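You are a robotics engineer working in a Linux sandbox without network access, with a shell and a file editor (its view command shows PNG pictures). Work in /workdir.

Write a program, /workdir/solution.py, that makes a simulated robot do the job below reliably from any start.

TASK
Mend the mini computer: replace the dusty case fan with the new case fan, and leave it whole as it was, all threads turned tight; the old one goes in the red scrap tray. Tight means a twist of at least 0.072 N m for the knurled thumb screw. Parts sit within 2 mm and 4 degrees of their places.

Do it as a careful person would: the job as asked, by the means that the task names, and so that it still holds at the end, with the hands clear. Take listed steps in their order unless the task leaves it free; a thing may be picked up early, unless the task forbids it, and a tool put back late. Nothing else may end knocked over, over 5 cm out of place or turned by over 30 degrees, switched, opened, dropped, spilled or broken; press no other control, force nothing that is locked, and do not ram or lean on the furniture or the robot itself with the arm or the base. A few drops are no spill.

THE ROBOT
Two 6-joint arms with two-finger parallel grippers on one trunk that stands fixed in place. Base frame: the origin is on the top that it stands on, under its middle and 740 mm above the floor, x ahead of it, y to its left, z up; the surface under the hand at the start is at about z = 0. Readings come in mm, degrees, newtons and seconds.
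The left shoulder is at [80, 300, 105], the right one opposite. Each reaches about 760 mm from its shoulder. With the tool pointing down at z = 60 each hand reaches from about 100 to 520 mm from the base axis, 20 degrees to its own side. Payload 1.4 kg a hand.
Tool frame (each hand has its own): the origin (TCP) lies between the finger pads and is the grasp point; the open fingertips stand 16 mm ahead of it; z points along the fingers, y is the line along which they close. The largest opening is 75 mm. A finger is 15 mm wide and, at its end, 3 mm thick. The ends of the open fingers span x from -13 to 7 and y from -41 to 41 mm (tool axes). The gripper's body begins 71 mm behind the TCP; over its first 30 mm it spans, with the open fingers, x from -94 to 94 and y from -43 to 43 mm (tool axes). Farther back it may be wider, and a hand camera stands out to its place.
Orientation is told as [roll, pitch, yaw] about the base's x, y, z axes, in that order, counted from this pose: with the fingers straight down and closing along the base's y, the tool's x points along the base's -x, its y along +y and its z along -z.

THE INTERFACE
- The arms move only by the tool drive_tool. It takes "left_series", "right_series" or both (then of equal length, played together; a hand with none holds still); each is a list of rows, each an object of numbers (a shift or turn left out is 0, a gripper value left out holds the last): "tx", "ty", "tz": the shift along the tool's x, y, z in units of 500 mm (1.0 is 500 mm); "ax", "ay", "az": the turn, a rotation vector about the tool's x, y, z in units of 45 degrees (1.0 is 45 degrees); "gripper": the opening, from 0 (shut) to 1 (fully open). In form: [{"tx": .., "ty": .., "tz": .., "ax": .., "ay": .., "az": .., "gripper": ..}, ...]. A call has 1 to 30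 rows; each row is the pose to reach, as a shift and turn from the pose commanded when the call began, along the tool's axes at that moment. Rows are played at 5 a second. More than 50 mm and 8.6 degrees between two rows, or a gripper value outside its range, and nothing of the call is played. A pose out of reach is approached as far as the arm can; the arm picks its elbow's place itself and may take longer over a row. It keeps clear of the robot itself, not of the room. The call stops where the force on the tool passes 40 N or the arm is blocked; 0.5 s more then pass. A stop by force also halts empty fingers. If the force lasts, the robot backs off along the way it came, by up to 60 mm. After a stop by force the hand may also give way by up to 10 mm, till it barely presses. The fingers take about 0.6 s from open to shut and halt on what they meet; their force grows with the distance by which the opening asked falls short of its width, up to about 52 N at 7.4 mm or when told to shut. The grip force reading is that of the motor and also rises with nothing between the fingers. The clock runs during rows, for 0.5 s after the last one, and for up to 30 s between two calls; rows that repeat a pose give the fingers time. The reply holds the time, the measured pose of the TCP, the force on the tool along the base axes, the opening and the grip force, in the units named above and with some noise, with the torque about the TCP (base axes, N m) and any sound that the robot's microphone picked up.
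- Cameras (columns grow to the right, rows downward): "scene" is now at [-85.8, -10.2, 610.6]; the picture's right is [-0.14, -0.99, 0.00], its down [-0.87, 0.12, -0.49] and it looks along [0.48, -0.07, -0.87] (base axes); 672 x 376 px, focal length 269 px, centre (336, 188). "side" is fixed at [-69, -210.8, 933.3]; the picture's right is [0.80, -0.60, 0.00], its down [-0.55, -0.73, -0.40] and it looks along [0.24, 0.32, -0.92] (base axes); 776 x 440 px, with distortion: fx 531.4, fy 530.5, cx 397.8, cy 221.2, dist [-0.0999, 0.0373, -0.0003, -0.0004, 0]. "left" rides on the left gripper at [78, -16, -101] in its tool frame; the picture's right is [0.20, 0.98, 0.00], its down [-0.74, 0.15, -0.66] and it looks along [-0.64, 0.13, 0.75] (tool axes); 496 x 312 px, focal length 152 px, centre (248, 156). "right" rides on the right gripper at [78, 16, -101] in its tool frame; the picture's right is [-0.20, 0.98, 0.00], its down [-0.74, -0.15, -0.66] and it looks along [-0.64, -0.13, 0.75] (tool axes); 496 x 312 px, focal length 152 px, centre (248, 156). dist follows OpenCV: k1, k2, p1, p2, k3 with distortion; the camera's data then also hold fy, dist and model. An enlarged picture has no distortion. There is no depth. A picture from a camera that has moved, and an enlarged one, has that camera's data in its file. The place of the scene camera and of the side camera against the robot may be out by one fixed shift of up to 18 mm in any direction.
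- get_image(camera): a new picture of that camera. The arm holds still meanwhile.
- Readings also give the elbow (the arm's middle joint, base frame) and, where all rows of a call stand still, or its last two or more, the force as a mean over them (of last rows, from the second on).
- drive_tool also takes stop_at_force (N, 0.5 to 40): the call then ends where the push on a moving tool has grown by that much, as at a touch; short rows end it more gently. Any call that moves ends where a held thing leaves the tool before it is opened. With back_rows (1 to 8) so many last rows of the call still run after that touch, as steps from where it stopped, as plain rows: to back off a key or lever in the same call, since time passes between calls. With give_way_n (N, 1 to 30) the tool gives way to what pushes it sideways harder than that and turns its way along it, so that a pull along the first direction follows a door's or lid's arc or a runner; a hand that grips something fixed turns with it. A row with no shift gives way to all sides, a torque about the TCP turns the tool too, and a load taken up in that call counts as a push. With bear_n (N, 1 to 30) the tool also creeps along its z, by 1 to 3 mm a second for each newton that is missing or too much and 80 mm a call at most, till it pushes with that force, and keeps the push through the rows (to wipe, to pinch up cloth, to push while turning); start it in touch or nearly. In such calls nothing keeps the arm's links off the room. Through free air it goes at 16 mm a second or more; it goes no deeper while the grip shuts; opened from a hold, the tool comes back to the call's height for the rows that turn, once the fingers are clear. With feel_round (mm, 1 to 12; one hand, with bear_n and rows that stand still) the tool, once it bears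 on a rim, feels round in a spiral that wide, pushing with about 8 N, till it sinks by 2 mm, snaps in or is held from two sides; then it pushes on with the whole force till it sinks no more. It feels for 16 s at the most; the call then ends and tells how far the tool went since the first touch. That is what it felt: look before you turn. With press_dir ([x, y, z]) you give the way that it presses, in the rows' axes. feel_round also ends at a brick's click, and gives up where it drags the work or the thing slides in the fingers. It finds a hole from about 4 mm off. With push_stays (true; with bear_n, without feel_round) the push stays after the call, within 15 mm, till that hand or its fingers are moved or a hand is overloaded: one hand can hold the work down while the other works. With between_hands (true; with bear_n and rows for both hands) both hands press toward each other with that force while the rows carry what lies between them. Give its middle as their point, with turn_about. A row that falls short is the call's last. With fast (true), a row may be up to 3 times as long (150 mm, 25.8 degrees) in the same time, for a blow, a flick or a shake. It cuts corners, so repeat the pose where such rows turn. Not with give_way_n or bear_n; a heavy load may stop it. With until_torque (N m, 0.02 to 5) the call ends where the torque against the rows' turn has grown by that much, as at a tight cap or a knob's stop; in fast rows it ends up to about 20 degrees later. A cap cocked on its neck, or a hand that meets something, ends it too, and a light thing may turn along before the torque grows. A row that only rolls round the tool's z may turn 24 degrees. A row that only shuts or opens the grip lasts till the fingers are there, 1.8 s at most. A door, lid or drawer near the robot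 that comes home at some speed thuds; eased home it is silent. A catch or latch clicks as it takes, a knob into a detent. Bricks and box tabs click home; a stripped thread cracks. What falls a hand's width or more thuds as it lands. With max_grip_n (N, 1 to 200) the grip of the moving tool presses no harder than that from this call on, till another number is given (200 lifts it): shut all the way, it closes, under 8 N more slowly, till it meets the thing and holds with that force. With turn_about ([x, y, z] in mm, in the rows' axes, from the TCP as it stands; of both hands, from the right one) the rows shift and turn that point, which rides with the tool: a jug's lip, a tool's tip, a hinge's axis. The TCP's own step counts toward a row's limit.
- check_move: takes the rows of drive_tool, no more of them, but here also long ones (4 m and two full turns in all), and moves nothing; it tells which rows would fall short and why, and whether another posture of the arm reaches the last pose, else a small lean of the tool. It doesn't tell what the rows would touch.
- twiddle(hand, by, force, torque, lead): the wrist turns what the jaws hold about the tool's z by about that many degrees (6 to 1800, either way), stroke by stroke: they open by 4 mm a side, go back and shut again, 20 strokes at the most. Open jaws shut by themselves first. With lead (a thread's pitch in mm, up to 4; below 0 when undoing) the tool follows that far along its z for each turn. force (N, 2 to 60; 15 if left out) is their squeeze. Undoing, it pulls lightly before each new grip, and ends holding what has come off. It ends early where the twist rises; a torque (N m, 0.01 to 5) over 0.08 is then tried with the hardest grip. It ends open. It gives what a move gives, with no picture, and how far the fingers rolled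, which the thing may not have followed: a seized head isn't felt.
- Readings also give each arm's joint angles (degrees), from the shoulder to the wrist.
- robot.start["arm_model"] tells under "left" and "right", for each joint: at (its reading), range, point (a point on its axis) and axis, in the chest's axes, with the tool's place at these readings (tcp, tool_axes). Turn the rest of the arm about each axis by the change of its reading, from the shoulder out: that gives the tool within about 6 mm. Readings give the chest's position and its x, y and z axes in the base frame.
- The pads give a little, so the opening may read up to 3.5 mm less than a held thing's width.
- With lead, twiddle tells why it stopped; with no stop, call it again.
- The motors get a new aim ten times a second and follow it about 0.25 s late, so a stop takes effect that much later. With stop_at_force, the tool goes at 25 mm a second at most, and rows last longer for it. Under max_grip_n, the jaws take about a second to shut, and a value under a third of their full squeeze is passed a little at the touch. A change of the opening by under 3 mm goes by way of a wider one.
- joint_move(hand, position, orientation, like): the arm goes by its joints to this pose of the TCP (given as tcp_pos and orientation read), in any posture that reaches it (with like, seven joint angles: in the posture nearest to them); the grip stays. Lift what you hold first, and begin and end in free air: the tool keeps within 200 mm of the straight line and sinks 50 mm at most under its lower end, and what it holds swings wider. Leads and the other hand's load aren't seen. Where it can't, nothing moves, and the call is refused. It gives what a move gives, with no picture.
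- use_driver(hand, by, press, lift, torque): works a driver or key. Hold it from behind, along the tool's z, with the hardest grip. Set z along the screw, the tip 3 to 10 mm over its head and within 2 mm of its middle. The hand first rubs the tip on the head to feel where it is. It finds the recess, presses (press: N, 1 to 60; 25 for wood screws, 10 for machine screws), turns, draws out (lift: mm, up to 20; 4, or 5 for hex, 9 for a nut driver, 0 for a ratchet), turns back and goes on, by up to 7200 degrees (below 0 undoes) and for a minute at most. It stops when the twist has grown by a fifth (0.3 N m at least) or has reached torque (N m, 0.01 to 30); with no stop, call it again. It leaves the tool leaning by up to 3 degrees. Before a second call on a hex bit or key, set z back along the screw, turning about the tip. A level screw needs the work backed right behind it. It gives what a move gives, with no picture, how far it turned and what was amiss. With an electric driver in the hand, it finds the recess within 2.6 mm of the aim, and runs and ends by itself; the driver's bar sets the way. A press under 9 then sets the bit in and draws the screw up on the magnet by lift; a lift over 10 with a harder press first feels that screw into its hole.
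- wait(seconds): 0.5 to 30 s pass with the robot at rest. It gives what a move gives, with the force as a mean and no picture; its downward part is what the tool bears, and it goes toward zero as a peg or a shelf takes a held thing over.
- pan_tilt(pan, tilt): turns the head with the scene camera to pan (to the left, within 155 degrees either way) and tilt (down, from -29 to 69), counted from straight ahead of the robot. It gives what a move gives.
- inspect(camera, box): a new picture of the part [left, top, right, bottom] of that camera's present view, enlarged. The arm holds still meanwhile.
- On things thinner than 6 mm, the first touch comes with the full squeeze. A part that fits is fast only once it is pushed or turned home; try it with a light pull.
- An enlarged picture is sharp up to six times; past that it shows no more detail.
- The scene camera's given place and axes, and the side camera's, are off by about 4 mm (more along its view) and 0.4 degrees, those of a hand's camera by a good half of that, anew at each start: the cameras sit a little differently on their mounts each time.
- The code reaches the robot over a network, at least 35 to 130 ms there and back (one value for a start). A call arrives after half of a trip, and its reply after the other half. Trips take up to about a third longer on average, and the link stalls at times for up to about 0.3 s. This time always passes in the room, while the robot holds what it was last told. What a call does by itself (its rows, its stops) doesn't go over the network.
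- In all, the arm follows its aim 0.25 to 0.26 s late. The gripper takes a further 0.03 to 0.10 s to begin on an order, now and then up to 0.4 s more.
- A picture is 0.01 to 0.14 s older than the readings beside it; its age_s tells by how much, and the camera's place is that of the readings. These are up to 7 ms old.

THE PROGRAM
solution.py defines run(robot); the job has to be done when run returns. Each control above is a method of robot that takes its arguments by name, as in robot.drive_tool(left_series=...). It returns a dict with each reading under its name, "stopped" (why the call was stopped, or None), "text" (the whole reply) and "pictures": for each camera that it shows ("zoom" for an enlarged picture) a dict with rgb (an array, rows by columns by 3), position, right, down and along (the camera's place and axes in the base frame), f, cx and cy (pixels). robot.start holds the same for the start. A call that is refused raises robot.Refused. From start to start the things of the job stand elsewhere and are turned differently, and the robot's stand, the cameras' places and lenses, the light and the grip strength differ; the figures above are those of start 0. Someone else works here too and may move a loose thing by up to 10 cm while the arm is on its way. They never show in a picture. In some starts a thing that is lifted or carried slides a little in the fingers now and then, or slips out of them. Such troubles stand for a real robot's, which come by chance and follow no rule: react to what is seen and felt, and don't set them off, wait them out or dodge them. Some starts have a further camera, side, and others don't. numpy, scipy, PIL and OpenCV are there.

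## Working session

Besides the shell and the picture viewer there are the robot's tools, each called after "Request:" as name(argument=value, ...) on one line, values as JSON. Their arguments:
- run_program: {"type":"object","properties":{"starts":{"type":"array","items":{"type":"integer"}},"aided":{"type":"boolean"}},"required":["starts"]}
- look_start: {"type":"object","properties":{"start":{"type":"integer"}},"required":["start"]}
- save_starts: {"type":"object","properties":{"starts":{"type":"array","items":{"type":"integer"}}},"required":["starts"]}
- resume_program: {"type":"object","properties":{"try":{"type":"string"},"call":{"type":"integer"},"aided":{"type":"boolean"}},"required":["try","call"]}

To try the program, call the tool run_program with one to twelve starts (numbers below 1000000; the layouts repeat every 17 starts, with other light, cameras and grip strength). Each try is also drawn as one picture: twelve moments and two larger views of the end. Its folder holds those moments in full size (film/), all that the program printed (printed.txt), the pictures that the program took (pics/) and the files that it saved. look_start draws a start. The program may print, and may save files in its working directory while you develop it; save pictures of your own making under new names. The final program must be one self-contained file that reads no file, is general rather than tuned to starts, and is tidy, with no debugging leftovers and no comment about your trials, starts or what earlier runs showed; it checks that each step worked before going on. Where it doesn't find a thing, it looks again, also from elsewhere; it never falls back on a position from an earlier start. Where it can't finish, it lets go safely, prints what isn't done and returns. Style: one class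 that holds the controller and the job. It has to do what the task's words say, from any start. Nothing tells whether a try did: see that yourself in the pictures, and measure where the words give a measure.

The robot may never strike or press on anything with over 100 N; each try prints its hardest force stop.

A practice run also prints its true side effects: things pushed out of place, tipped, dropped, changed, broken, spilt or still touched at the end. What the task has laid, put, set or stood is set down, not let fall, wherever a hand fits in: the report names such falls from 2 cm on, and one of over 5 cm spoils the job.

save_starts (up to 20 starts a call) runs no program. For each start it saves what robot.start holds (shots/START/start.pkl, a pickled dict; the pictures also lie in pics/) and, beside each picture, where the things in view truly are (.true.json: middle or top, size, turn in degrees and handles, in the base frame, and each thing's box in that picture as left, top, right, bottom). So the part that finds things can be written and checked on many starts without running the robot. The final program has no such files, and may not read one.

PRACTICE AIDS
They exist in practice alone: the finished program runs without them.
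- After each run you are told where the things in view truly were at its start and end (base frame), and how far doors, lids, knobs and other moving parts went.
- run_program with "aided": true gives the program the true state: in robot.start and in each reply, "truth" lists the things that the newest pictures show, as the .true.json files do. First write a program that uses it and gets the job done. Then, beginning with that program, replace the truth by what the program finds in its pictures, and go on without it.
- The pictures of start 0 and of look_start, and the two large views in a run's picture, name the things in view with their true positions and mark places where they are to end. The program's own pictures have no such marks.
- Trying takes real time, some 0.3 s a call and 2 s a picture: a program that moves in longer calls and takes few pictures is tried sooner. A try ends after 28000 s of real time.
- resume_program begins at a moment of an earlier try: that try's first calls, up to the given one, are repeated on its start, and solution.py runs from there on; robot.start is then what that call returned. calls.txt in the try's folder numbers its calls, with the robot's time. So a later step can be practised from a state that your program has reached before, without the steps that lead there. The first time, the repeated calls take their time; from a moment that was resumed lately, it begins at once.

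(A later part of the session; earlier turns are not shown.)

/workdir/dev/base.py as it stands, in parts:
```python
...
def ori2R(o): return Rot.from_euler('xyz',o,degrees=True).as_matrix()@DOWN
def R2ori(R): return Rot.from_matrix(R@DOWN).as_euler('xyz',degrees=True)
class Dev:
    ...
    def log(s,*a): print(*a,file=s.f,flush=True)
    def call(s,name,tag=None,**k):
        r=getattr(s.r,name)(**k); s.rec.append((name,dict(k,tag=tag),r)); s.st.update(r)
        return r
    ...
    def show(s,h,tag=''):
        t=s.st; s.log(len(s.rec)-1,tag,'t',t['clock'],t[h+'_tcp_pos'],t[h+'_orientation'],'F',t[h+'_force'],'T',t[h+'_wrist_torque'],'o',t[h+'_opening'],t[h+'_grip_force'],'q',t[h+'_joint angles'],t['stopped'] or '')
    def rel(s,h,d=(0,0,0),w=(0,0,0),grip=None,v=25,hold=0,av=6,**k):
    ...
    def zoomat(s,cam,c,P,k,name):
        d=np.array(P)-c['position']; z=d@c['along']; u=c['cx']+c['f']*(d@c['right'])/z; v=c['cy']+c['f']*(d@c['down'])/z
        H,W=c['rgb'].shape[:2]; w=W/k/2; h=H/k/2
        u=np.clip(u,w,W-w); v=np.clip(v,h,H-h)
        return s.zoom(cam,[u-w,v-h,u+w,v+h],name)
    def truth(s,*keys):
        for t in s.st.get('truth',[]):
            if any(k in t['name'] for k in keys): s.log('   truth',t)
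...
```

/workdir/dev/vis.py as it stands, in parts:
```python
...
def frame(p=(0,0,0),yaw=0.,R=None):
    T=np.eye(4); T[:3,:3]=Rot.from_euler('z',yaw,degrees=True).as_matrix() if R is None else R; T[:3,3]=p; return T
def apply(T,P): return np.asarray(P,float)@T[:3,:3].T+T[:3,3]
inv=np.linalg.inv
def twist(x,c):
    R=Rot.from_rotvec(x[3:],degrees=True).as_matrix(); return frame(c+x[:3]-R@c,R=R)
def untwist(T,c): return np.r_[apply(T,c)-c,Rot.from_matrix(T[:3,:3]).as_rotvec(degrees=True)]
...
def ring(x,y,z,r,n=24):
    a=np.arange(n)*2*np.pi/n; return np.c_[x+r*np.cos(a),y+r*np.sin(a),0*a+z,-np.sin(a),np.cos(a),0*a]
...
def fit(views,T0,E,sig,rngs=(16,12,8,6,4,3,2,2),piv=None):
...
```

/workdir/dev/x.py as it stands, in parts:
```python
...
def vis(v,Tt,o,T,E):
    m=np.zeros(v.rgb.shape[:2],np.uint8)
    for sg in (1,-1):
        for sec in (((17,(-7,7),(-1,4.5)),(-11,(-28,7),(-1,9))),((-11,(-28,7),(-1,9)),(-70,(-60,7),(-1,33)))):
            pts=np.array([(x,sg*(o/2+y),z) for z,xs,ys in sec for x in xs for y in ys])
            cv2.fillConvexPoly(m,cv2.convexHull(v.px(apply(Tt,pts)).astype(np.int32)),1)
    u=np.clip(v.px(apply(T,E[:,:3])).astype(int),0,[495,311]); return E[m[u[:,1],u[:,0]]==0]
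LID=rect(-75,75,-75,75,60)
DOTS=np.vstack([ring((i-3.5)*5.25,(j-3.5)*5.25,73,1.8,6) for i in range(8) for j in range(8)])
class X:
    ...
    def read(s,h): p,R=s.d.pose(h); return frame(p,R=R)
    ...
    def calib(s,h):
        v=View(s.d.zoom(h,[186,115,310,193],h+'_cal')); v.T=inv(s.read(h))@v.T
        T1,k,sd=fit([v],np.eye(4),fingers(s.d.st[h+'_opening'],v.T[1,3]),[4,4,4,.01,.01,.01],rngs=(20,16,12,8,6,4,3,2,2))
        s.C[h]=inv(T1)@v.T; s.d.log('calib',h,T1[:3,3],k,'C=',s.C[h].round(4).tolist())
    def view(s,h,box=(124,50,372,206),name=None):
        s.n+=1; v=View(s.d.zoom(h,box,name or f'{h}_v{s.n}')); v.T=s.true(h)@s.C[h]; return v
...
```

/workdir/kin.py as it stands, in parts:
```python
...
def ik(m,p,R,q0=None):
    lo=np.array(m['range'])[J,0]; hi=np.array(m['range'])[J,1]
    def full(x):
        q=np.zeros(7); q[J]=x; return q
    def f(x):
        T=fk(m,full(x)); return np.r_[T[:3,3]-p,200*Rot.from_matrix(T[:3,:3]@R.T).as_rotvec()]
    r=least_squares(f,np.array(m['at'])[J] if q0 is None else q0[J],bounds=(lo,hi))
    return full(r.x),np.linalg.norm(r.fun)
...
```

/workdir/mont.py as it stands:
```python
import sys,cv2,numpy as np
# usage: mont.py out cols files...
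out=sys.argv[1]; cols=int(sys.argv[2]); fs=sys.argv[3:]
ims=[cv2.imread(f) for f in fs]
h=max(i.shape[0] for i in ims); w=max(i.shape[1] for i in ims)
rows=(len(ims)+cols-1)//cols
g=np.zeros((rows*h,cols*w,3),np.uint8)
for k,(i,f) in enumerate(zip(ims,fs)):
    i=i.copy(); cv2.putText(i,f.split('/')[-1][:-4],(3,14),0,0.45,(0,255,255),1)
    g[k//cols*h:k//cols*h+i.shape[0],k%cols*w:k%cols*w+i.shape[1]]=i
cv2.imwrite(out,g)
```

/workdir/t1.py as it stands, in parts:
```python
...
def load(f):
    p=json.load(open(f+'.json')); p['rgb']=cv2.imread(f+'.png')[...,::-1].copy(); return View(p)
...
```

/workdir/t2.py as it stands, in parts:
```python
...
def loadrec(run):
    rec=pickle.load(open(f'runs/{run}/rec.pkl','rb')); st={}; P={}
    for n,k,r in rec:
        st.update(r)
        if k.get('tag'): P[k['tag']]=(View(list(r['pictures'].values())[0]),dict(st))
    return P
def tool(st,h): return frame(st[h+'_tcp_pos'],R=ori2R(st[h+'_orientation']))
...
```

```bash
cd /workdir/runs/006_start3; sed 's/ q \[[^]]*\]//; s/, /,/g' log.txt; python3 ../../mont.py ../../pics/m.png 2 s0.png z0.png s1.png s5.png
```

```text
calib right [-0.45 -2.25  1.66] 84 C= [[-0.2027,-0.7385,-0.6431,78.6925],[0.9792,-0.152,-0.134,17.9602],[0.0012,-0.6569,0.754,-101.1003],[0.0,0.0,0.0,1.0]]
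calib left [ 0.75 -1.39  1.15] 62 C= [[0.2029,-0.7376,-0.644,77.4516],[0.9792,0.1545,0.1315,-15.03],[0.0025,-0.6573,0.7536,-102.8346],[0.0,0.0,0.0,1.0]]
3 go t 2.4 [261.8,-197.6,136.8] [0.3,0.1,30.5] F [3.5,0.9,1.5] T [0.03,-0.02,0.03] o 74.9 0.1 
4 go t 4.6 [215.4,-9.4,119.9] [0.2,-0.5,54.9] F [-2.7,-5.5,-3.1] T [0.06,0.01,0.09] o 74.9 0.0 
look 1 597 623 true [209.4   -5.12 118.81] [ 1.97 -1.18 54.66] err [-6.    4.28 -1.09  1.57  1.05 -0.22]
6 go t 6.8 [210.1,-37.2,99.6] [-1.9,1.9,54.5] F [3.0,5.8,1.3] T [-0.03,0.07,-0.01] o 30.4 0.2 
look 2 502 550 true [203.97 -32.08  98.23] [-0.18  1.33 54.32] err [-6.13  5.12 -1.37  1.46  1.07 -0.23]
8 go t 7.9 [211.8,-34.4,100.0] [-1.9,1.0,55.1] F [0.9,1.2,-2.7] T [-0.01,0.06,-0.02] o 30.4 0.0 
look 3 498 550 true [206.21 -29.24  98.92] [-0.1   0.25 54.8 ] err [-5.59  5.16 -1.08  1.65  1.05 -0.32]
10 go t 9.3 [212.9,-35.6,84.1] [-1.8,0.3,55.2] F [0.7,3.1,1.3] T [-0.04,0.06,-0.03] o 30.4 0.0 
look 4 448 533 true [207.02 -30.54  82.4 ] [-0.07 -0.36 54.89] err [-5.88  5.06 -1.7   1.53  1.04 -0.31]
12 go t 10.4 [213.0,-33.6,80.9] [-1.8,0.3,55.3] F [-3.0,-5.3,-2.4] T [-0.07,0.06,-0.01] o 30.4 0.0 
look 5 429 532 true [207.78 -29.22  79.7 ] [-0.06 -0.32 54.87] err [-5.22  4.38 -1.2   1.5   1.07 -0.43]
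['fingers rolled: -131.0','strokes: 5','stopped: the arm has no room for the strokes']
16  t 52.6 [213.9,-33.0,79.8] [1.2,1.1,166.5] F [0.9,2.7,3.5] T [0.3,0.08,-0.04] o 15.7 21.3 the arm has no room for the strokes
   truth {'name': 'knurled thumb screw','centre': [206.0,-29.0,63.0],'size': [17.0,17.0,26.0],'yaw': 37.0,'tilt': 0,'foot_top_z': [50.0,76.0]}
look 7 415 653 true [206.91 -28.61  77.83] [  0.69   0.31 166.03] err [-6.99  4.39 -1.97  0.69  0.65 -0.46][ WARN:0@0.025] global loadsave.cpp:275 findDecoder imread_('s5.png'): can't open/read file: check file path/integrity
Traceback (most recent call last):
  File "/workdir/runs/006_start3/../../mont.py", line 5, in <module>
    h=max(i.shape[0] for i in ims); w=max(i.shape[1] for i in ims)
  File "/workdir/runs/006_start3/../../mont.py", line 5, in <genexpr>
    h=max(i.shape[0] for i in ims); w=max(i.shape[1] for i in ims)
          ^^^^^^^
AttributeError: 'NoneType' object has no attribute 'shape'
```

View /workdir/runs/006_start3/film.png

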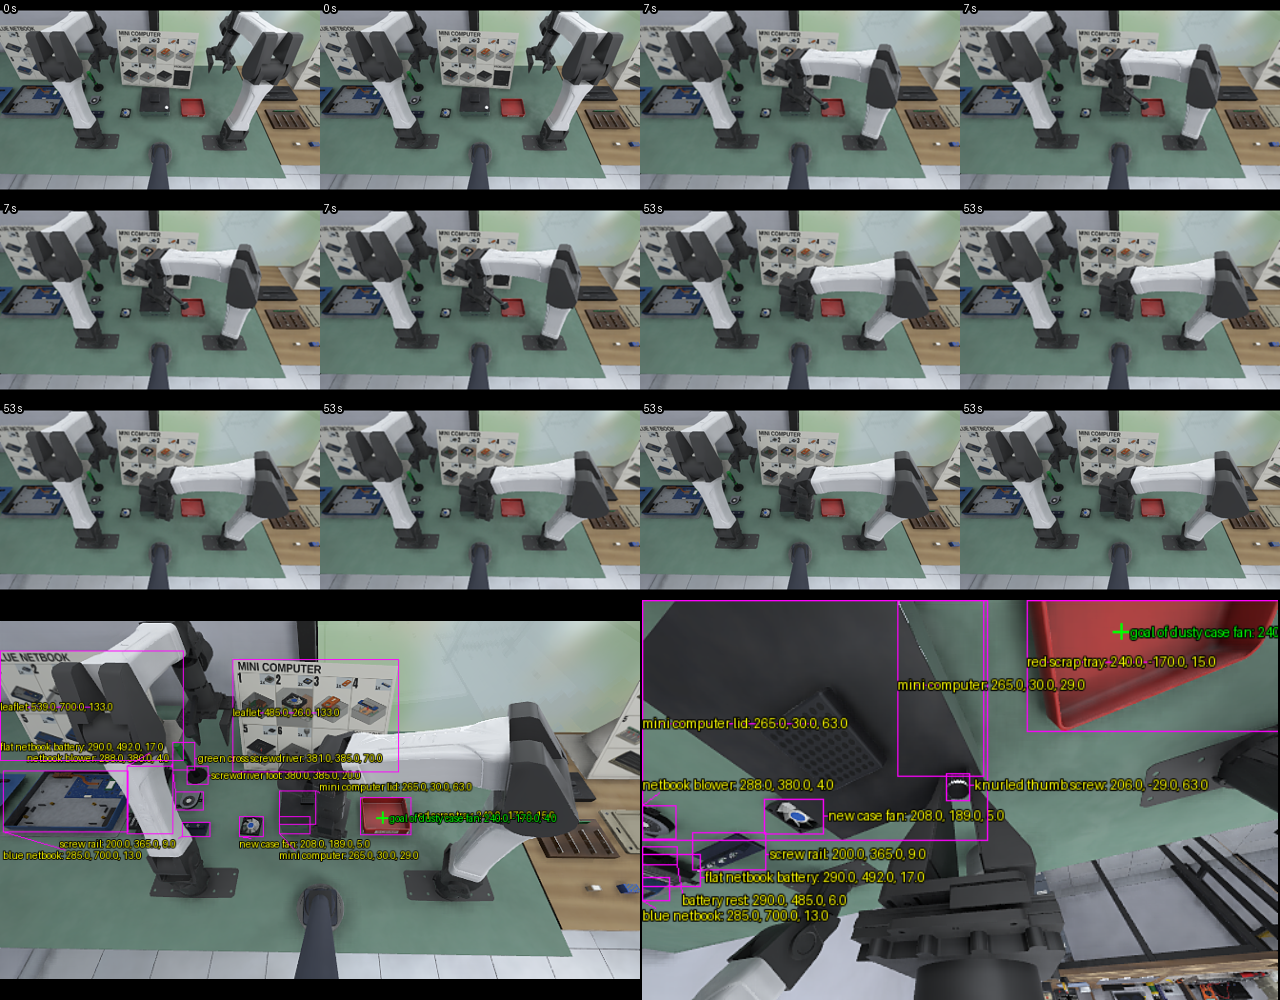

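```bash
cd /workdir; cat > t6.py <<'E'
from t2 import *
exec(open('dev/x.py').read())
import kin
T=frame((265,30,0)); E1=np.vstack([LID,ring(-59,-59,76,8.2)]); E2=np.vstack([E1,DOTS])
offs={('16','right'):[-3.2,-1.39,-.5],('16','left'):[1.3,-2.79,.19],('3','right'):[-.3,-1.91,1.3],('3','left'):[2.3,-2.0,-2.0],('10','right'):[-.3,-1.43,1.33],('10','left'):[.45,.15,-3.85]}
out={}
for run in ['004_start16','004_start3','004_start10']:
    P=loadrec(run)
    for h in ('right','left'):
        names=[f'a{i}' for i in range(1,14)]+[f'b{i}' for i in range(12)]
        C=np.mean([inv(tool(P[h+'_'+n][1],h))@P[h+'_'+n][0].T for n in names],0)
        D=np.eye(4); L=[]
        for n in names:
            v,st=P[h+'_'+n]; Tr=v.T@inv(C); v.T=D@Tr@frame(-np.array(offs[run[9:],h]))@C; Tt=D@Tr; best=None; rs=np.random.RandomState(0)
            for i in range(25 if n=='a1' else 6):
                T0=twist(rs.randn(6)*[3,3,2,1,1,1.5]*(i>0),Tt[:3,3])@T
                T1,k,sd=fit([v],T0,vis(v,Tt,75,T0,E1),[2,2,1,.4,.4,1],rngs=(16,12,8,6,4,3))
                e=vis(v,Tt,75,T1,E2); T1,k,sd=fit([v],T1,e,[8,8,8,3,3,3],rngs=(3,2,2))
                if best is None or k>best[0]: best=(k,T1,len(e))
            D1=T@inv(best[1])@D
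            if best[0]/best[2]>.7: D=D1
            m=st['arm_model'][h]; q=np.array(st[h+'_joint angles']); q0,e0=kin.ik(m,Tr[:3,3],Tr[:3,:3],q); Tt=D1@Tr; q1,_=kin.ik(m,Tt[:3,3],Tt[:3,:3],q)
            L.append(np.r_[q[kin.J],(q1-q0)[kin.J],best[0]/best[2],abs(q0-q).max()])
        L=np.array(L); out[run,h]=L; g=L[:,12]>.7
        print(run,h,g.sum(),'mean',L[g,6:12].mean(0),'sd',L[g,6:12].std(0),L[:,13].max().round(2))
pickle.dump(out,open('dq.pkl','wb'))
print(out['004_start10','right'][:,:13].round(2))
E
python3 t6.py
```

```text
004_start16 right 24 mean [ 0.34 -0.45  0.86 -0.22  1.54  3.71] sd [0.19 0.24 0.35 0.39 0.17 0.64] 0.62
004_start16 left 16 mean [ 1.09  0.59 -0.75  0.16  1.73 -2.04] sd [0.25 0.19 0.21 0.3  0.3  0.84] 0.55
004_start3 right 25 mean [ 0.26 -0.94  1.55 -1.76 -1.46  0.61] sd [0.16 0.24 0.36 0.31 0.13 0.12] 0.75
004_start3 left 21 mean [ 0.61  0.98 -0.78  0.85  1.65 -0.15] sd [0.2  0.17 0.19 0.21 0.31 0.18] 0.82
004_start10 right 25 mean [ 1.22 -0.28  0.59 -0.87  2.64  3.04] sd [0.18 0.27 0.39 0.35 0.11 0.26] 0.7
004_start10 left 7 mean [ 1.13  0.7  -0.7   0.37  1.98 -1.69] sd [0.25 0.14 0.21 0.21 0.3  0.28] 0.8
[[ 62.5   27.    72.9   77.9   90.7    6.3    1.    -0.03   0.24  -0.55   2.68   3.41   0.95]
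 [ 57.5   19.6   86.    74.5   88.5   12.6    1.3   -0.07   0.2   -0.4    2.79   2.77   0.88]
 [ 61.5   27.1   70.5   78.1   84.4    3.5    1.04   0.22  -0.04  -0.48   2.87   3.38   0.92]
 [ 58.1   19.9   85.2   70.7   91.7  -25.6    1.49   0.35  -0.4    0.24   2.67   3.54   0.93]
 [ 57.7   24.2   74.5   81.7   89.6   43.9    1.5    0.06   0.21  -0.76   2.84   2.73   0.98]
 [ 56.2   30.8   70.5   84.4   87.8   -8.2    1.27  -0.34   0.53  -1.16   2.61   3.43   0.9 ]
 [ 52.9   23.4   81.8   79.9   87.    41.6    1.4   -0.07   0.2   -0.6    2.67   2.64   0.93]
 [ 58.5   23.6   79.5   73.1   90.6   54.7    1.23  -0.14   0.45  -0.68   2.57   2.76   0.89]
 [ 63.3   37.8   55.5   87.    94.2    3.8    0.96  -0.46   1.05  -1.24   2.42   3.15   0.86]
 [ 62.5   21.8   79.1   76.2   94.1   20.8    1.32  -0.07   0.39  -0.41   2.66   2.46   0.91]
 [ 49.6   24.4   74.5   81.1   85.4   61.3    1.58  -0.62   0.83  -1.13   2.96   2.89   0.85]
 [ 55.9   24.3   78.4   83.7   88.    43.1    1.12  -0.06   0.08  -0.77   2.49   3.44   0.98]
 [ 50.4   27.3   70.7   83.8   88.    34.8    1.1   -0.8    1.16  -1.45   2.58   3.25   0.77]
 [ 57.5   29.8   70.    80.3   89.    12.     1.2   -0.48   0.82  -1.     2.61   3.07   0.93]
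 [ 57.2   30.    69.7   80.3   89.    11.7    1.42  -0.47   0.83  -1.02   2.59   3.09   0.92]
 [ 57.    30.5   69.1   80.3   89.    11.4    1.38  -0.56   0.94  -1.09   2.62   3.07   0.89]
 [ 57.1   30.5   69.2   80.3   89.    11.4    1.25  -0.43   0.84  -1.09   2.6    3.04   0.9 ]
 [ 57.3   30.4   69.5   80.3   89.    11.4    1.07  -0.31   0.75  -1.01   2.6    3.07   0.9 ]
 [ 57.5   30.4   69.7   80.3   89.    11.4    1.05  -0.26   0.68  -0.96   2.59   3.     0.92]
 [ 57.7   30.4   69.4   80.3   89.    11.5    1.04  -0.46   0.88  -1.05   2.59   2.98   0.91]
 [ 57.8   30.6   68.9   80.3   89.    11.5    0.94  -0.56   1.09  -1.15   2.6    2.92   0.91]
 [ 58.    30.9   68.4   80.5   89.    11.6    1.05  -0.47   0.85  -1.08   2.61   2.96   0.91]
 [ 57.9   30.9   68.3   80.6   89.    11.6    1.14  -0.47   0.89  -1.12   2.59   2.97   0.91]
 [ 57.8   30.7   69.3   80.5   89.    11.6    1.23  -0.3    0.74  -0.98   2.58   2.95   0.91]
 [ 57.6   30.3   70.    80.4   89.1   11.6    1.37  -0.23   0.63  -0.92   2.59   3.     0.92]]
```

```bash
cd /workdir; cat >> dev/x.py <<'E'
JI=[0,1,3,4,5,6]
def chain(m,q):
    T=frame((0,0,105)); ax=[]
    for i,a in zip(JI,q):
        w=np.array(m['axis'][i],float); w/=np.linalg.norm(w); p=np.array(m['point'][i],float)
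        ax.append((apply(T,p),T[:3,:3]@w)); T=T@twist(np.r_[0,0,0,w*(a-m['at'][i])],p)
    T=T@frame(m['tcp'],R=Rot.from_matrix(np.array(m['tool_axes']).T).as_matrix())
    return T,np.array([np.r_[np.radians(np.cross(w,T[:3,3]-p)),w] for p,w in ax]).T
def solve(m,G,q):
    for i in range(20):
        T,J=chain(m,q); e=untwist(G@inv(T),T[:3,3])
        if abs(e).max()<.02: break
        dq=np.linalg.solve(J.T@J+1e-3*np.eye(6),J.T@e); q=q+dq/max(1,abs(dq).max()/20)
    return q
class Y(X):
    def __init__(s,d,model=None):
        X.__init__(s,d); s.m=model or d.st['arm_model']; s.dq={'left':np.array([.9,.7,-.75,.4,1.7,-1.]),'right':np.array([.6,-.5,1,-.9,1,2.])}
    def q(s,h): return np.array(s.d.st[h+'_joint angles'])[JI]
    def err(s,h,q): return chain(s.m[h],q+s.dq[h])[0]@inv(chain(s.m[h],q)[0])
    def true(s,h): s.D[h]=s.err(h,s.q(h)); return s.D[h]@s.read(h)
    def look(s,h,T,E1,E2,first=False,box=(124,50,372,206)):
        v=s.view(h,box); Tt=s.true(h); o=s.d.st[h+'_opening']; best=None; rs=np.random.RandomState(0)
        for i in range(25 if first else 4):
            T0=twist(rs.randn(6)*[4,4,2,1,1,2]*(i>0)*(1 if first else .3),Tt[:3,3])@T
            T1,k,sd=fit([v],T0,vis(v,Tt,o,T0,E1),[2,2,1,.4,.4,1],rngs=(16,12,8,6,4,3) if first else (8,6,4,3))
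            e=vis(v,Tt,o,T1,E2); T1,k,sd=fit([v],T1,e,[2,2,2,.5,.5,1],rngs=(3,2,2))
            if best is None or k>best[0]: best=(k,T1,len(e))
        Tt=T@inv(best[1])@Tt; q=s.q(h); s.dq[h]=solve(s.m[h],Tt@inv(s.read(h))@chain(s.m[h],q)[0],q)-q
        s.d.log('look',s.n,best[0],best[2],'true',Tt[:3,3],R2ori(Tt[:3,:3]),'dq',s.dq[h])
    def path(s,h,Gs,grip=None,v=25,av=8,hold=0,show=True,**k):
        A=s.true(h); R0=s.read(h); q=s.q(h); rows=[]
        for G in Gs:
            e=untwist(G@inv(A),A[:3,3]); n=int(max(1,np.ceil(np.linalg.norm(e[:3])/v),np.ceil(np.linalg.norm(e[3:])/av)))
            for i in range(1,n+1):
                T=twist(e*i/n,A[:3,3])@A; q=solve(s.m[h],T,q+s.dq[h])-s.dq[h]
                x=untwist(inv(R0)@inv(s.err(h,q))@T,np.zeros(3))/[500,500,500,45,45,45]
                row=dict(zip(('tx','ty','tz','ax','ay','az'),x.tolist()))
                if grip is not None: row['gripper']=grip/75
                rows.append(row)
            A=G
        r=s.d.call('drive_tool',**{h+'_series':rows+rows[-1:]*hold},**k)
        if show: s.d.show(h,'go'); 
        if extra(r): s.d.log('    ',extra(r))
        return r
    def go(s,h,p,o,**k): return s.path(h,[frame(p,R=ori2R(o))],**k)
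    def grip(s,h,g,**k):
        r=s.d.call('drive_tool',**{h+'_series':[{'gripper':g/75}]*2},**k); s.d.show(h,'grip')
        if extra(r): s.d.log('    ',extra(r))
def extra(r): return [l for l in r['text'].split('\n') if not l.startswith(('left','right','chest','head','clock'))]
E
cat > dev/e5.py <<'E'
def main(d):
    x=Y(d); h='right'; T=frame((265,30,0)); sc=d.st['pictures']['scene']; sd=d.st['pictures']['side']
    x.calib(h)
    d.go(h,[260,-200,135],[0,0,30])
    d.go(h,[215,-10,120],[0,0,55])
    E1=np.vstack([LID,ring(-59,-59,76,8.2)]); E2=np.vstack([E1,DOTS]); E3=np.vstack([LID,DOTS])
    x.look(h,T,E1,E2,True)
    x.go(h,[250,-20,84],[0,0,55],grip=20,v=8); x.look(h,T,E1,E2)
    for i in range(10):
        d.rel(h,(0,0,-1.5),hold=2); d.show(h,str(d.st[h+'_mean force'])); x.look(h,T,E1,E2)
    x.go(h,[250,-20,100],[0,0,55],v=8)
    for z in (100,82,81):
        x.go(h,[206,-29,z],[0,0,0],grip=30,v=8); x.look(h,T,E1,E2)
    for i in range(8):
        x.grip(h,0,max_grip_n=30)
        x.go(h,[206,-29,81+.3*i+.3],[0,0,120]); x.look(h,T,LID,E3)
        d.zoomat('side',sd,[206,-29,70],6,f's{i+1}'); d.truth('thumb')
        x.grip(h,28)
        x.go(h,[206,-29,81+.3*i+.3],[0,0,0],show=False)
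E
cat dev/base.py dev/vis.py dev/x.py dev/e5.py > solution.py
```

```text
(no output)
```

Request:
run_program(starts=[3], aided=true)

```text
start 3: the program ran to its end; ended at 117 s after 81 calls; force stops 0; side effects: none; picture: runs/007_start3/film.png
truly, at the start (base frame, mm): new case fan middle [208.0, 189.0, 5.0], turned 86.0 degrees; mini computer lid middle [265.0, 30.0, 63.0], turned -90.0 degrees; knurled thumb screw middle [206.0, -29.0, 63.0], turned -90.0 degrees; scrap top [240.0, -170.0, 4.0], turned -90.0 degrees; green cross screwdriver middle [381.0, 385.0, 70.0], turned -90.0 degrees; screwdriver foot middle [380.0, 385.0, 20.0], turned -90.0 degrees; netbook blower middle [288.0, 380.0, 4.0], turned -90.0 degrees; red scrap tray middle [240.0, -170.0, 15.0], turned -90.0 degrees; screw rail middle [200.0, 365.0, 9.0], turned -90.0 degrees; flat netbook battery middle [290.0, 492.0, 17.0], turned 0.0 degrees; battery rest middle [290.0, 485.0, 6.0], turned 0.0 degrees; leaflet middle [485.0, 26.0, 133.0], turned -94.0 degrees; mini computer middle [265.0, 30.0, 29.0], turned -90.0 degrees; black pack lid middle [345.0, -660.0, 14.0], turned -90.0 degrees; nickel contact plate middle [167.0, -590.0, 15.0], turned -90.0 degrees; green guard board middle [222.0, -650.0, 15.0], turned -90.0 degrees
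truly, at the end (base frame, mm): new case fan middle [208.0, 189.0, 5.0], turned 86.0 degrees; mini computer lid middle [263.0, 31.0, 63.0], turned -91.0 degrees; knurled thumb screw middle [204.0, -28.0, 65.0], turned 132.0 degrees; scrap top [240.0, -170.0, 4.0], turned -90.0 degrees; green cross screwdriver middle [381.0, 385.0, 70.0], turned -90.0 degrees; mini computer middle [264.0, 31.0, 29.0], turned -91.0 degrees; screwdriver foot middle [380.0, 385.0, 20.0], turned -90.0 degrees; red scrap tray middle [240.0, -170.0, 15.0], turned -90.0 degrees; netbook blower middle [288.0, 380.0, 4.0], turned -90.0 degrees; screw rail middle [200.0, 365.0, 9.0], turned -90.0 degrees; flat netbook battery middle [290.0, 492.0, 17.0], turned 0.0 degrees; battery rest middle [290.0, 485.0, 6.0], turned 0.0 degrees; leaflet middle [485.0, 26.0, 133.0], turned -94.0 degrees; leaflet middle [539.0, 700.0, 133.0], turned -90.0 degrees; blue netbook middle [285.0, 700.0, 13.0], turned -90.0 degrees
```

```bash
cd /workdir; cat > lg <<'E'
#!/bin/bash
d=$(ls -d /workdir/runs/* | tail -1); echo $d
sed "s/ q \[[^]]*\]//; s/, /,/g; s/'//g; s/  */ /g; s/ dq .*//; s/C=.*//; s/\.0\([],]\)/\1/g; s/name: //; s/centre: //;s/foot_top_z: //" $d/log.txt
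E
chmod +x lg; ./lg
```

```text
/workdir/runs/007_start3
calib right [-0.45 -2.25 1.66] 84 
2 go t 2.2 [261.6,-197.3,136.7] [0.3,0,30.4] F [3.8,1.1,1.4] T [0.02,-0.02,0.03] o 74.9 0.1 
3 go t 4.5 [215,-11.3,119.4] [0.2,-0.6,55] F [-2.9,-6,-3.3] T [0.05,0,0.09] o 74.9 0.0 
look 1 600 621 true [208.57 -6.28 118.37] [ 1.27 -1.33 54.75]
5 go t 7.6 [254.3,-27,85.8] [-0.9,1.7,54.5] F [-0.2,-0.2,2.3] T [-0.03,0.07,-0.01] o 20.3 0.2 
look 2 249 279 true [248.83 -22.18 84.88] [ 0.68 0.93 54.35]
7 [-0.52,0.11,2.59] t 9.1 [254.1,-27.3,83.7] [-0.9,1.8,54.7] F [0.8,1.3,2.6] T [0.01,0.08,-0.03] o 20.3 0.0 
look 3 241 273 true [248.45 -22.97 82.42] [ 0.75 1.37 54.39]
9 [1.47,3.21,1.32] t 10.5 [253.8,-28.2,81.5] [-0.9,1.9,54.7] F [1.3,3.7,1.2] T [-0.01,0.04,-0.06] o 20.3 0.0 
look 4 234 268 true [248.31 -23.44 80.39] [ 0.8 1.57 54.43]
11 [-1.96,-1.99,-0.04] t 12.0 [254.4,-27.8,79.9] [-0.9,1.9,54.7] F [-0.6,0.4,0.4] T [0.01,0.08,-0.06] o 20.3 0.0 
look 5 247 270 true [248.67 -23.04 78.99] [ 0.78 1.47 54.42]
13 [2.57,4.28,6.96] t 13.5 [253.9,-27.2,79.3] [-0.9,1.7,54.7] F [-0.6,0.4,5.3] T [0.01,-0.03,-0.06] o 20.3 0.0 
look 6 246 270 true [248.73 -22.93 78.61] [ 0.72 1.19 54.43]
15 [2.59,5.32,11.03] t 15.0 [254.2,-27.6,79] [-1,1.6,54.7] F [2.8,5.2,10.8] T [0.02,-0.06,-0.05] o 20.3 0.0 
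look 7 243 270 true [248.71 -22.97 78.61] [ 0.73 1.06 54.41]
17 [2.15,5.96,12.49] t 16.5 [254.3,-27.7,78.8] [-1,1.4,54.7] F [2.3,5.6,13.1] T [-0.02,-0.09,-0.02] o 20.3 0.1 
look 8 241 270 true [248.67 -23.02 78.6 ] [ 0.7 0.85 54.41]
19 [1.4,5.5,15.03] t 18.1 [254.3,-27.9,78.3] [-1,1.3,54.6] F [1.1,6,15.8] T [-0.06,-0.13,0.02] o 20.3 0.1 
look 9 243 270 true [248.67 -23.04 78.55] [ 0.72 0.72 54.4 ]
21 [1.57,5.15,17.55] t 19.6 [254,-27.9,78] [-0.9,1.1,54.7] F [2.5,5.6,17.3] T [-0.05,-0.14,-0.02] o 20.3 0.0 
look 10 239 270 true [248.61 -23.1 78.55] [ 0.73 0.45 54.41]
23 [2.16,4.55,19.15] t 21.0 [253.8,-27.9,77.8] [-1,1,54.7] F [3.1,5.3,18.8] T [-0.04,-0.1,-0.04] o 20.3 0.0 
look 11 240 270 true [248.58 -23.11 78.49] [ 0.72 0.3 54.41]
25 [2.08,4.45,21.26] t 22.5 [253.7,-28.1,77.6] [-1,1,54.7] F [2.6,3.2,21.2] T [-0.08,-0.11,0.03] o 20.3 0.2 
look 12 237 270 true [248.57 -23.15 78.52] [ 0.71 0.23 54.43]
27 go t 24.0 [256.8,-23,89.6] [-1.6,0.9,55.1] F [-3.3,-5.6,-2.5] T [0.06,0.02,-0.01] o 20.3 0.1 
28 go t 26.1 [211.9,-38,96.8] [-2.7,-0.3,2.4] F [3.2,5.1,2.1] T [0,0.06,0.02] o 30.4 0.1 
look 13 485 563 true [206.85 -32.7 96.65] [-0.73 0.21 1.46]
30 go t 27.3 [211.1,-33.9,83.8] [-2,-0.9,-0.2] F [2.8,2.7,0.8] T [-0.02,0.05,0.05] o 30.4 0.1 
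look 14 371 517 true [206.73 -28.94 84. ] [-0.22 -0.72 -0.94]
32 go t 28.4 [211.3,-34.1,80.5] [-1.9,-0.7,-0.5] F [2,3.3,0.9] T [-0.07,-0.04,-0.04] o 30.4 0.1 
look 15 388 503 true [207.12 -29.54 80.33] [-0.39 -0.86 -0.64]
34 grip t 30.3 [211.6,-33.3,80.5] [-1.6,-0.8,-0.5] F [2.9,4.5,3.3] T [-0.1,-0.02,-0.06] o 15.4 28.6 
35 go t 34.2 [210.8,-32.2,82.6] [0.3,1.6,118.6] F [1.3,4.1,4.2] T [0.21,-0.26,-0.05] o 15.4 29.0 
look 16 492 594 true [205.52 -27.16 79.81] [ 0.41 0.73 118.33]
 truth {knurled thumb screw,[206,-29,63],size: [17,17,26],yaw: 30,tilt: 0,[50,76]}
38 grip t 36.3 [211.5,-32.4,83] [0.4,1.7,119.7] F [0,0.1,0.9] T [0.01,0.01,0.03] o 27.6 0.1 
40 grip t 41.7 [207.6,-34.2,81.4] [-0.5,0.3,1.4] F [2.8,6.7,-0.2] T [-0.28,-0.09,0.07] o 15.7 28.1 
41 go t 45.4 [212.7,-35.9,84.2] [-0.2,1.5,118.1] F [2.5,4.7,-0.3] T [0.01,-0.19,-0.03] o 15.7 27.6 
look 17 488 592 true [207.72 -31.54 81.34] [ 0.07 0.72 118. ]
 truth {knurled thumb screw,[205,-29,63],size: [17,17,26],yaw: 148,tilt: 0,[50,76]}
44 grip t 47.5 [213.2,-36.3,84.1] [0,1.6,119] F [0.6,-0.1,-0.3] T [-0.02,0,-0.01] o 27.6 0.1 
46 grip t 53.1 [207.7,-33.6,84.3] [-0.1,-0.3,1.7] F [2.5,5,3.1] T [-0.24,-0.06,0.04] o 15.7 28.0 
47 go t 56.9 [212.1,-34.9,86.6] [-0.3,1.6,118.3] F [1.9,5.2,3.7] T [-0.07,-0.08,-0.03] o 15.7 27.9 
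look 18 487 595 true [207.21 -30.68 84.26] [ -0.05 0.72 118.2 ]
 truth {knurled thumb screw,[205,-29,64],size: [17,17,26],yaw: -95,tilt: 0,[51,77]}
50 grip t 58.7 [212.7,-35.4,86.8] [-0.3,1.7,118.9] F [-0.3,-0.1,-0.6] T [0,0.04,0] o 27.6 0.0 
52 grip t 63.9 [208.4,-33,80.7] [-0.4,0.1,1.3] F [-3.5,-4.7,-0.1] T [-0.05,0.04,0.07] o 15.7 28.2 
53 go t 67.5 [210.2,-32.5,83.9] [-0.3,0.7,117.6] F [2.2,4.9,-0.6] T [0.01,-0.18,-0.02] o 15.7 27.3 
look 19 492 594 true [206.9 -29.89 80.75] [ 0.07 -0.01 118.4 ]
 truth {knurled thumb screw,[204,-27,64],size: [17,17,26],yaw: 21,tilt: 0,[51,77]}
56 grip t 69.6 [210.7,-32.9,83.5] [0,0.7,118.7] F [-0.4,-1.1,-0.8] T [0,-0.02,0] o 27.6 0.1 
58 grip t 74.8 [208,-31.3,85.1] [-0.7,-0.5,0.5] F [0.2,1,0.4] T [-0.12,0.05,0.04] o 15.7 28.1 
59 go t 78.4 [209.6,-31.6,87.3] [-0.8,0.9,116.8] F [1.3,3.5,4.8] T [0.19,-0.01,-0.05] o 15.7 27.8 
look 20 500 596 true [206.37 -29.19 84.62] [ -0.42 0.03 117.7 ]
 truth {knurled thumb screw,[204,-27,64],size: [17,17,26],yaw: 139,tilt: 0,[51,77]}
62 grip t 80.6 [209.9,-32,87.4] [-0.6,1.1,117.9] F [0.6,0.4,-0.1] T [-0.03,0.01,0.02] o 27.6 0.1 
64 grip t 85.9 [210.1,-31.2,83.1] [-0.4,-0.6,0.6] F [0.1,1.6,0] T [-0.1,0.03,0.04] o 15.4 28.4 
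65 go t 89.6 [208.4,-29.5,85.6] [-0.7,0.5,116.9] F [2.4,3.6,4.5] T [0.13,0.1,-0.04] o 15.4 28.3 
look 21 490 597 true [205.25 -27.05 83.03] [ -0.31 -0.39 117.83]
 truth {knurled thumb screw,[204,-27,64],size: [17,17,26],yaw: -103,tilt: 0,[51,77]}
68 grip t 91.5 [208.6,-29.5,85.7] [-0.6,0.6,117.8] F [0.2,1.2,0.5] T [-0.02,0,-0.01] o 27.6 0.1 
70 grip t 96.6 [210.5,-31.1,83.7] [-0.8,-0.4,0.2] F [-1.4,-2.1,0.1] T [-0.07,0.02,0.08] o 15.4 28.4 
71 go t 100.3 [208.3,-29.2,86] [-0.9,0.5,116.9] F [1.9,4,2.6] T [0.05,-0.08,-0.02] o 15.4 27.7 
look 22 501 596 true [204.91 -26.47 83.47] [ -0.46 -0.41 117.62]
 truth {knurled thumb screw,[204,-27,65],size: [17,17,26],yaw: 15,tilt: 0,[52,78]}
74 grip t 102.1 [208.3,-29.3,85.9] [-0.6,0.6,118.2] F [-0.5,-3.4,-0.8] T [0.05,-0.01,-0.07] o 28.3 0.1 
76 grip t 107.6 [207.7,-32.2,83.9] [-0.8,-0.5,0.1] F [-2.1,-2,-0.3] T [0.08,0.01,0.04] o 15.7 27.3 
77 go t 111.4 [210,-32.9,86.7] [-0.5,1,116.9] F [1.6,6.2,0] T [0.05,-0.16,-0.08] o 15.7 27.0 
look 23 492 596 true [206.53 -29.32 83.95] [ -0.04 0.03 117.53]
 truth {knurled thumb screw,[204,-28,65],size: [17,17,26],yaw: 132,tilt: 0,[52,78]}
80 grip t 113.5 [210.5,-33,86.4] [-0.3,0.9,118.1] F [0.8,0,-0.2] T [-0.02,-0.02,-0.02] o 27.6 0.1 
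```

```bash
cd /workdir; python3 - <<'E'
import pickle
d=pickle.load(open('shots/3/start.pkl','rb'))
open('dev/s3.py','w').write('MODEL='+repr(d['arm_model'])+'''
SC={k:np.array(v) for k,v in '''+repr({k:(v.tolist() if hasattr(v,'tolist') else v) for k,v in d['pictures']['scene'].items() if k!='rgb'})+'''.items()}; SC['rgb']=np.zeros((376,672,3))
SD={k:np.array(v) for k,v in '''+repr({k:(v.tolist() if hasattr(v,'tolist') else v) for k,v in d['pictures']['side'].items() if k!='rgb'})+'''.items()}; SD['rgb']=np.zeros((440,776,3))
def setup(d):
    x=Y(d,MODEL)
    x.C['right']=np.array([[-0.2027,-0.7385,-0.6431,78.6],[0.9792,-0.152,-0.134,17.9602],[0.0012,-0.6569,0.754,-102.8],[0.0,0.0,0.0,1.0]])
    x.C['left']=np.array([[0.2029,-0.7376,-0.644,76.0],[0.9792,0.1545,0.1315,-14.4],[0.0025,-0.6573,0.7536,-101.7],[0.0,0.0,0.0,1.0]])
    x.dq={'right':np.array([0.26,-0.94,1.55,-1.76,-1.46,0.61]),'left':np.array([0.61,0.98,-0.78,0.85,1.65,-0.15])}
    return x
''')
E
cat > dev/e6.py <<'E'
def tr(d,k): return [t for t in d.st['truth'] if k in t['name']][0]
def main(d):
    d.log([k for k in d.st if not k.startswith(('left','right'))])
    x=setup(d); h='right'; T=frame((263.5,31,0),-1); E3=np.vstack([LID,DOTS])
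    z=80.5; S=[204,-27.7]
    x.look(h,T,LID,E3)
    for i in range(26):
        x.go(h,S+[z],[0,0,-20],show=False)
        x.go(h,S+[z],[0,0,-20],show=False)
        d.call('drive_tool',right_series=[{'gripper':0}]*2,max_grip_n=25)
        x.go(h,S+[z+.3],[0,0,130],show=False)
        d.zoomat('side',SD,[206,-29,70],6,f's{i+1}'); a=tr(d,'thumb'); o=d.st[h+'_opening']; F=d.st[h+'_force']
        d.call('drive_tool',right_series=[{'gripper':28/75}]*2)
        x.view(h,[207,110,290,162],f'z{i}'); t=tr(d,'thumb'); d.log(len(d.rec)-1,i,o,F,x.true(h)[:3,3],a['centre'],a['tilt'],'|',t['centre'],t['yaw'],t['tilt'],t['foot_top_z'],tr(d,'lid')['centre'])
        S=t['centre'][:2]; z=t['foot_top_z'][1]+4
E
cat dev/base.py dev/vis.py dev/x.py dev/s3.py dev/e6.py > solution.py
```

```text
(no output)
```

Request:
resume_program(try="007_start3", call=81, aided=true)

```text
start 3: the program ran to its end; ended at 465 s after 183 calls; force stops 0; side effects: none; picture: runs/008_start3/film.png
truly, at the start (base frame, mm): new case fan middle [208.0, 189.0, 5.0], turned 86.0 degrees; mini computer lid middle [265.0, 30.0, 63.0], turned -90.0 degrees; knurled thumb screw middle [206.0, -29.0, 63.0], turned -90.0 degrees; scrap top [240.0, -170.0, 4.0], turned -90.0 degrees; green cross screwdriver middle [381.0, 385.0, 70.0], turned -90.0 degrees; screwdriver foot middle [380.0, 385.0, 20.0], turned -90.0 degrees; netbook blower middle [288.0, 380.0, 4.0], turned -90.0 degrees; red scrap tray middle [240.0, -170.0, 15.0], turned -90.0 degrees; screw rail middle [200.0, 365.0, 9.0], turned -90.0 degrees; flat netbook battery middle [290.0, 492.0, 17.0], turned 0.0 degrees; battery rest middle [290.0, 485.0, 6.0], turned 0.0 degrees; leaflet middle [485.0, 26.0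, 133.0], turned -94.0 degrees; mini computer middle [265.0, 30.0, 29.0], turned -90.0 degrees; black pack lid middle [345.0, -660.0, 14.0], turned -90.0 degrees; nickel contact plate middle [167.0, -590.0, 15.0], turned -90.0 degrees; green guard board middle [222.0, -650.0, 15.0], turned -90.0 degrees
truly, at the end (base frame, mm): new case fan middle [208.0, 189.0, 5.0], turned 86.0 degrees; mini computer lid middle [264.0, 30.0, 63.0], turned -89.0 degrees; knurled thumb screw middle [207.0, -30.0, 67.0], turned 64.0 degrees; scrap top [240.0, -170.0, 4.0], turned -90.0 degrees; green cross screwdriver middle [381.0, 385.0, 70.0], turned -90.0 degrees; mini computer middle [265.0, 30.0, 29.0], turned -89.0 degrees; screwdriver foot middle [380.0, 385.0, 20.0], turned -90.0 degrees; red scrap tray middle [240.0, -170.0, 15.0], turned -90.0 degrees; netbook blower middle [288.0, 380.0, 4.0], turned -90.0 degrees; screw rail middle [200.0, 365.0, 9.0], turned -90.0 degrees; flat netbook battery middle [290.0, 492.0, 17.0], turned 0.0 degrees; battery rest middle [290.0, 485.0, 6.0], turned 0.0 degrees; leaflet middle [485.0, 26.0, 133.0], turned -94.0 degrees; leaflet middle [539.0, 700.0, 133.0], turned -90.0 degrees; blue netbook middle [285.0, 700.0, 13.0], turned -90.0 degrees
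```

```bash
cd /workdir; ./lg; d=$(ls -d runs/* | tail -1); python3 mont.py pics/m.png 3 $d/z{0,8,12,16,20,25}.png; sed -n '80,84p' $d/calls.txt; tail -1 $d/calls.txt
```

```text
/workdir/runs/008_start3
[stopped,text,clock,chest position,chest axes,head pan,tilt,truth,pictures,arm_model]
look 1 385 478 true [204. -29.17 82.95] [0.81 0.01 0.79]
8 0 15.4 [0.6,4.7,4.6] [203.42 -29.09 82.37] [204,-28,65] 0 | [204,-28,65] -79.0 0 [52,78] [263,31,63]
15 1 15.4 [1.6,3.8,1.1] [203.92 -27.78 83.48] [204,-28,65] 0 | [204,-28,65] 72.0 0 [52,78] [263,31,63]
22 2 15.7 [0.7,4.6,2] [203.21 -29.16 82.78] [204,-28,66] 0 | [204,-28,66] -138.0 0 [53,79] [263,31,63]
29 3 15.4 [0.8,4.1,2.6] [204.23 -29.78 83.45] [205,-29,66] 0 | [205,-29,66] 11.0 0 [53,79] [264,30,63]
36 4 15.4 [1.4,4.5,4.2] [204.12 -29.74 83.59] [205,-29,66] 0 | [205,-29,66] 161.0 0 [53,79] [264,30,63]
43 5 15.7 [0.8,4,5.3] [205.04 -30.65 83.44] [206,-30,67] 0 | [206,-30,67] -48.0 0 [54,80] [264,30,63]
50 6 15.7 [1.9,4.2,3.4] [204.43 -30.53 84.93] [206,-30,67] 0 | [206,-30,67] 101.0 0 [54,80] [264,30,63]
57 7 15.4 [0.6,4,2.4] [205.15 -30.71 84.59] [206,-30,67] 0 | [206,-30,67] -109.0 0 [54,80] [264,30,63]
64 8 15.7 [0.8,4.7,2.2] [204.95 -29.85 84.67] [207,-30,67] 1 | [207,-30,67] 41.0 0 [54,80] [265,30,63]
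71 9 15.4 [1,5.2,4.4] [205.25 -30.56 85.23] [207,-30,67] 1 | [206,-30,67] -172.0 0 [54,80] [265,30,63]
78 10 15.7 [1.4,4.9,2.3] [205.25 -30.38 84.69] [207,-30,67] 2 | [206,-30,67] -24.0 0 [54,80] [265,30,63]
85 11 15.7 [1.4,5.9,4.1] [205.36 -31.02 84.44] [207,-30,67] 1 | [206,-30,67] 124.0 0 [54,80] [264,30,63]
92 12 15.7 [1.2,4.6,1.4] [205.76 -30.2 84.69] [207,-30,68] 1 | [206,-30,67] -88.0 0 [54,80] [264,30,63]
99 13 15.7 [1.9,3.4,4.4] [205.55 -31.15 84.64] [207,-30,67] 1 | [206,-30,67] 59.0 0 [54,80] [264,30,63]
106 14 15.4 [1.4,5.7,4.9] [205.77 -31.37 85.31] [207,-30,67] 2 | [206,-30,67] -152.0 0 [54,80] [264,30,63]
113 15 15.7 [2.5,5.1,4.5] [205.26 -30.88 85.31] [206,-30,67] 2 | [206,-30,67] -2.0 0 [54,80] [264,30,63]
120 16 15.7 [2.2,3.7,1.5] [205.45 -31.29 85.46] [207,-30,67] 1 | [207,-30,67] 146.0 0 [54,80] [264,30,63]
127 17 15.4 [0.3,4,5.3] [206.56 -31.2 84.94] [207,-30,67] 1 | [207,-30,67] -62.0 0 [54,80] [264,30,63]
134 18 15.7 [0.7,4.6,3.1] [204.96 -30.34 84.29] [207,-30,67] 1 | [207,-30,67] 92.0 0 [54,80] [264,30,63]
141 19 15.7 [0.9,4.4,4.2] [205.24 -30.18 84.9 ] [207,-30,67] 1 | [207,-30,67] -116.0 0 [54,80] [264,30,63]
148 20 15.7 [1,4.1,5.8] [205.15 -30.22 85.38] [207,-30,67] 1 | [207,-30,67] 36.0 0 [54,80] [264,30,63]
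155 21 15.4 [1.7,5.4,1.3] [205.37 -30.12 84.8 ] [207,-30,67] 1 | [207,-30,67] -172.0 0 [54,80] [264,30,63]
162 22 15.7 [2,4.8,0.3] [204.54 -29.52 84.5 ] [207,-30,67] 1 | [207,-30,67] -30.0 0 [54,80] [264,30,63]
169 23 15.4 [1.4,4.3,2.7] [205.55 -30.54 84.85] [207,-30,67] 1 | [207,-30,67] 120.0 0 [54,80] [264,30,63]
176 24 15.7 [1.3,4.2,2] [204.55 -29.64 84.87] [207,-30,67] 1 | [207,-30,67] -88.0 0 [54,80] [264,30,63]
183 25 15.7 [1.9,4.8,1.7] [205.24 -30.22 84.58] [207,-30,67] 1 | [207,-30,67] 64.0 0 [54,80] [264,30,63]
80 113.5 s drive_tool
81 117.2 s drive_tool
82 117.4 s inspect
83 118.8 s drive_tool
84 119.6 s drive_tool
264 464.9 s inspect
```

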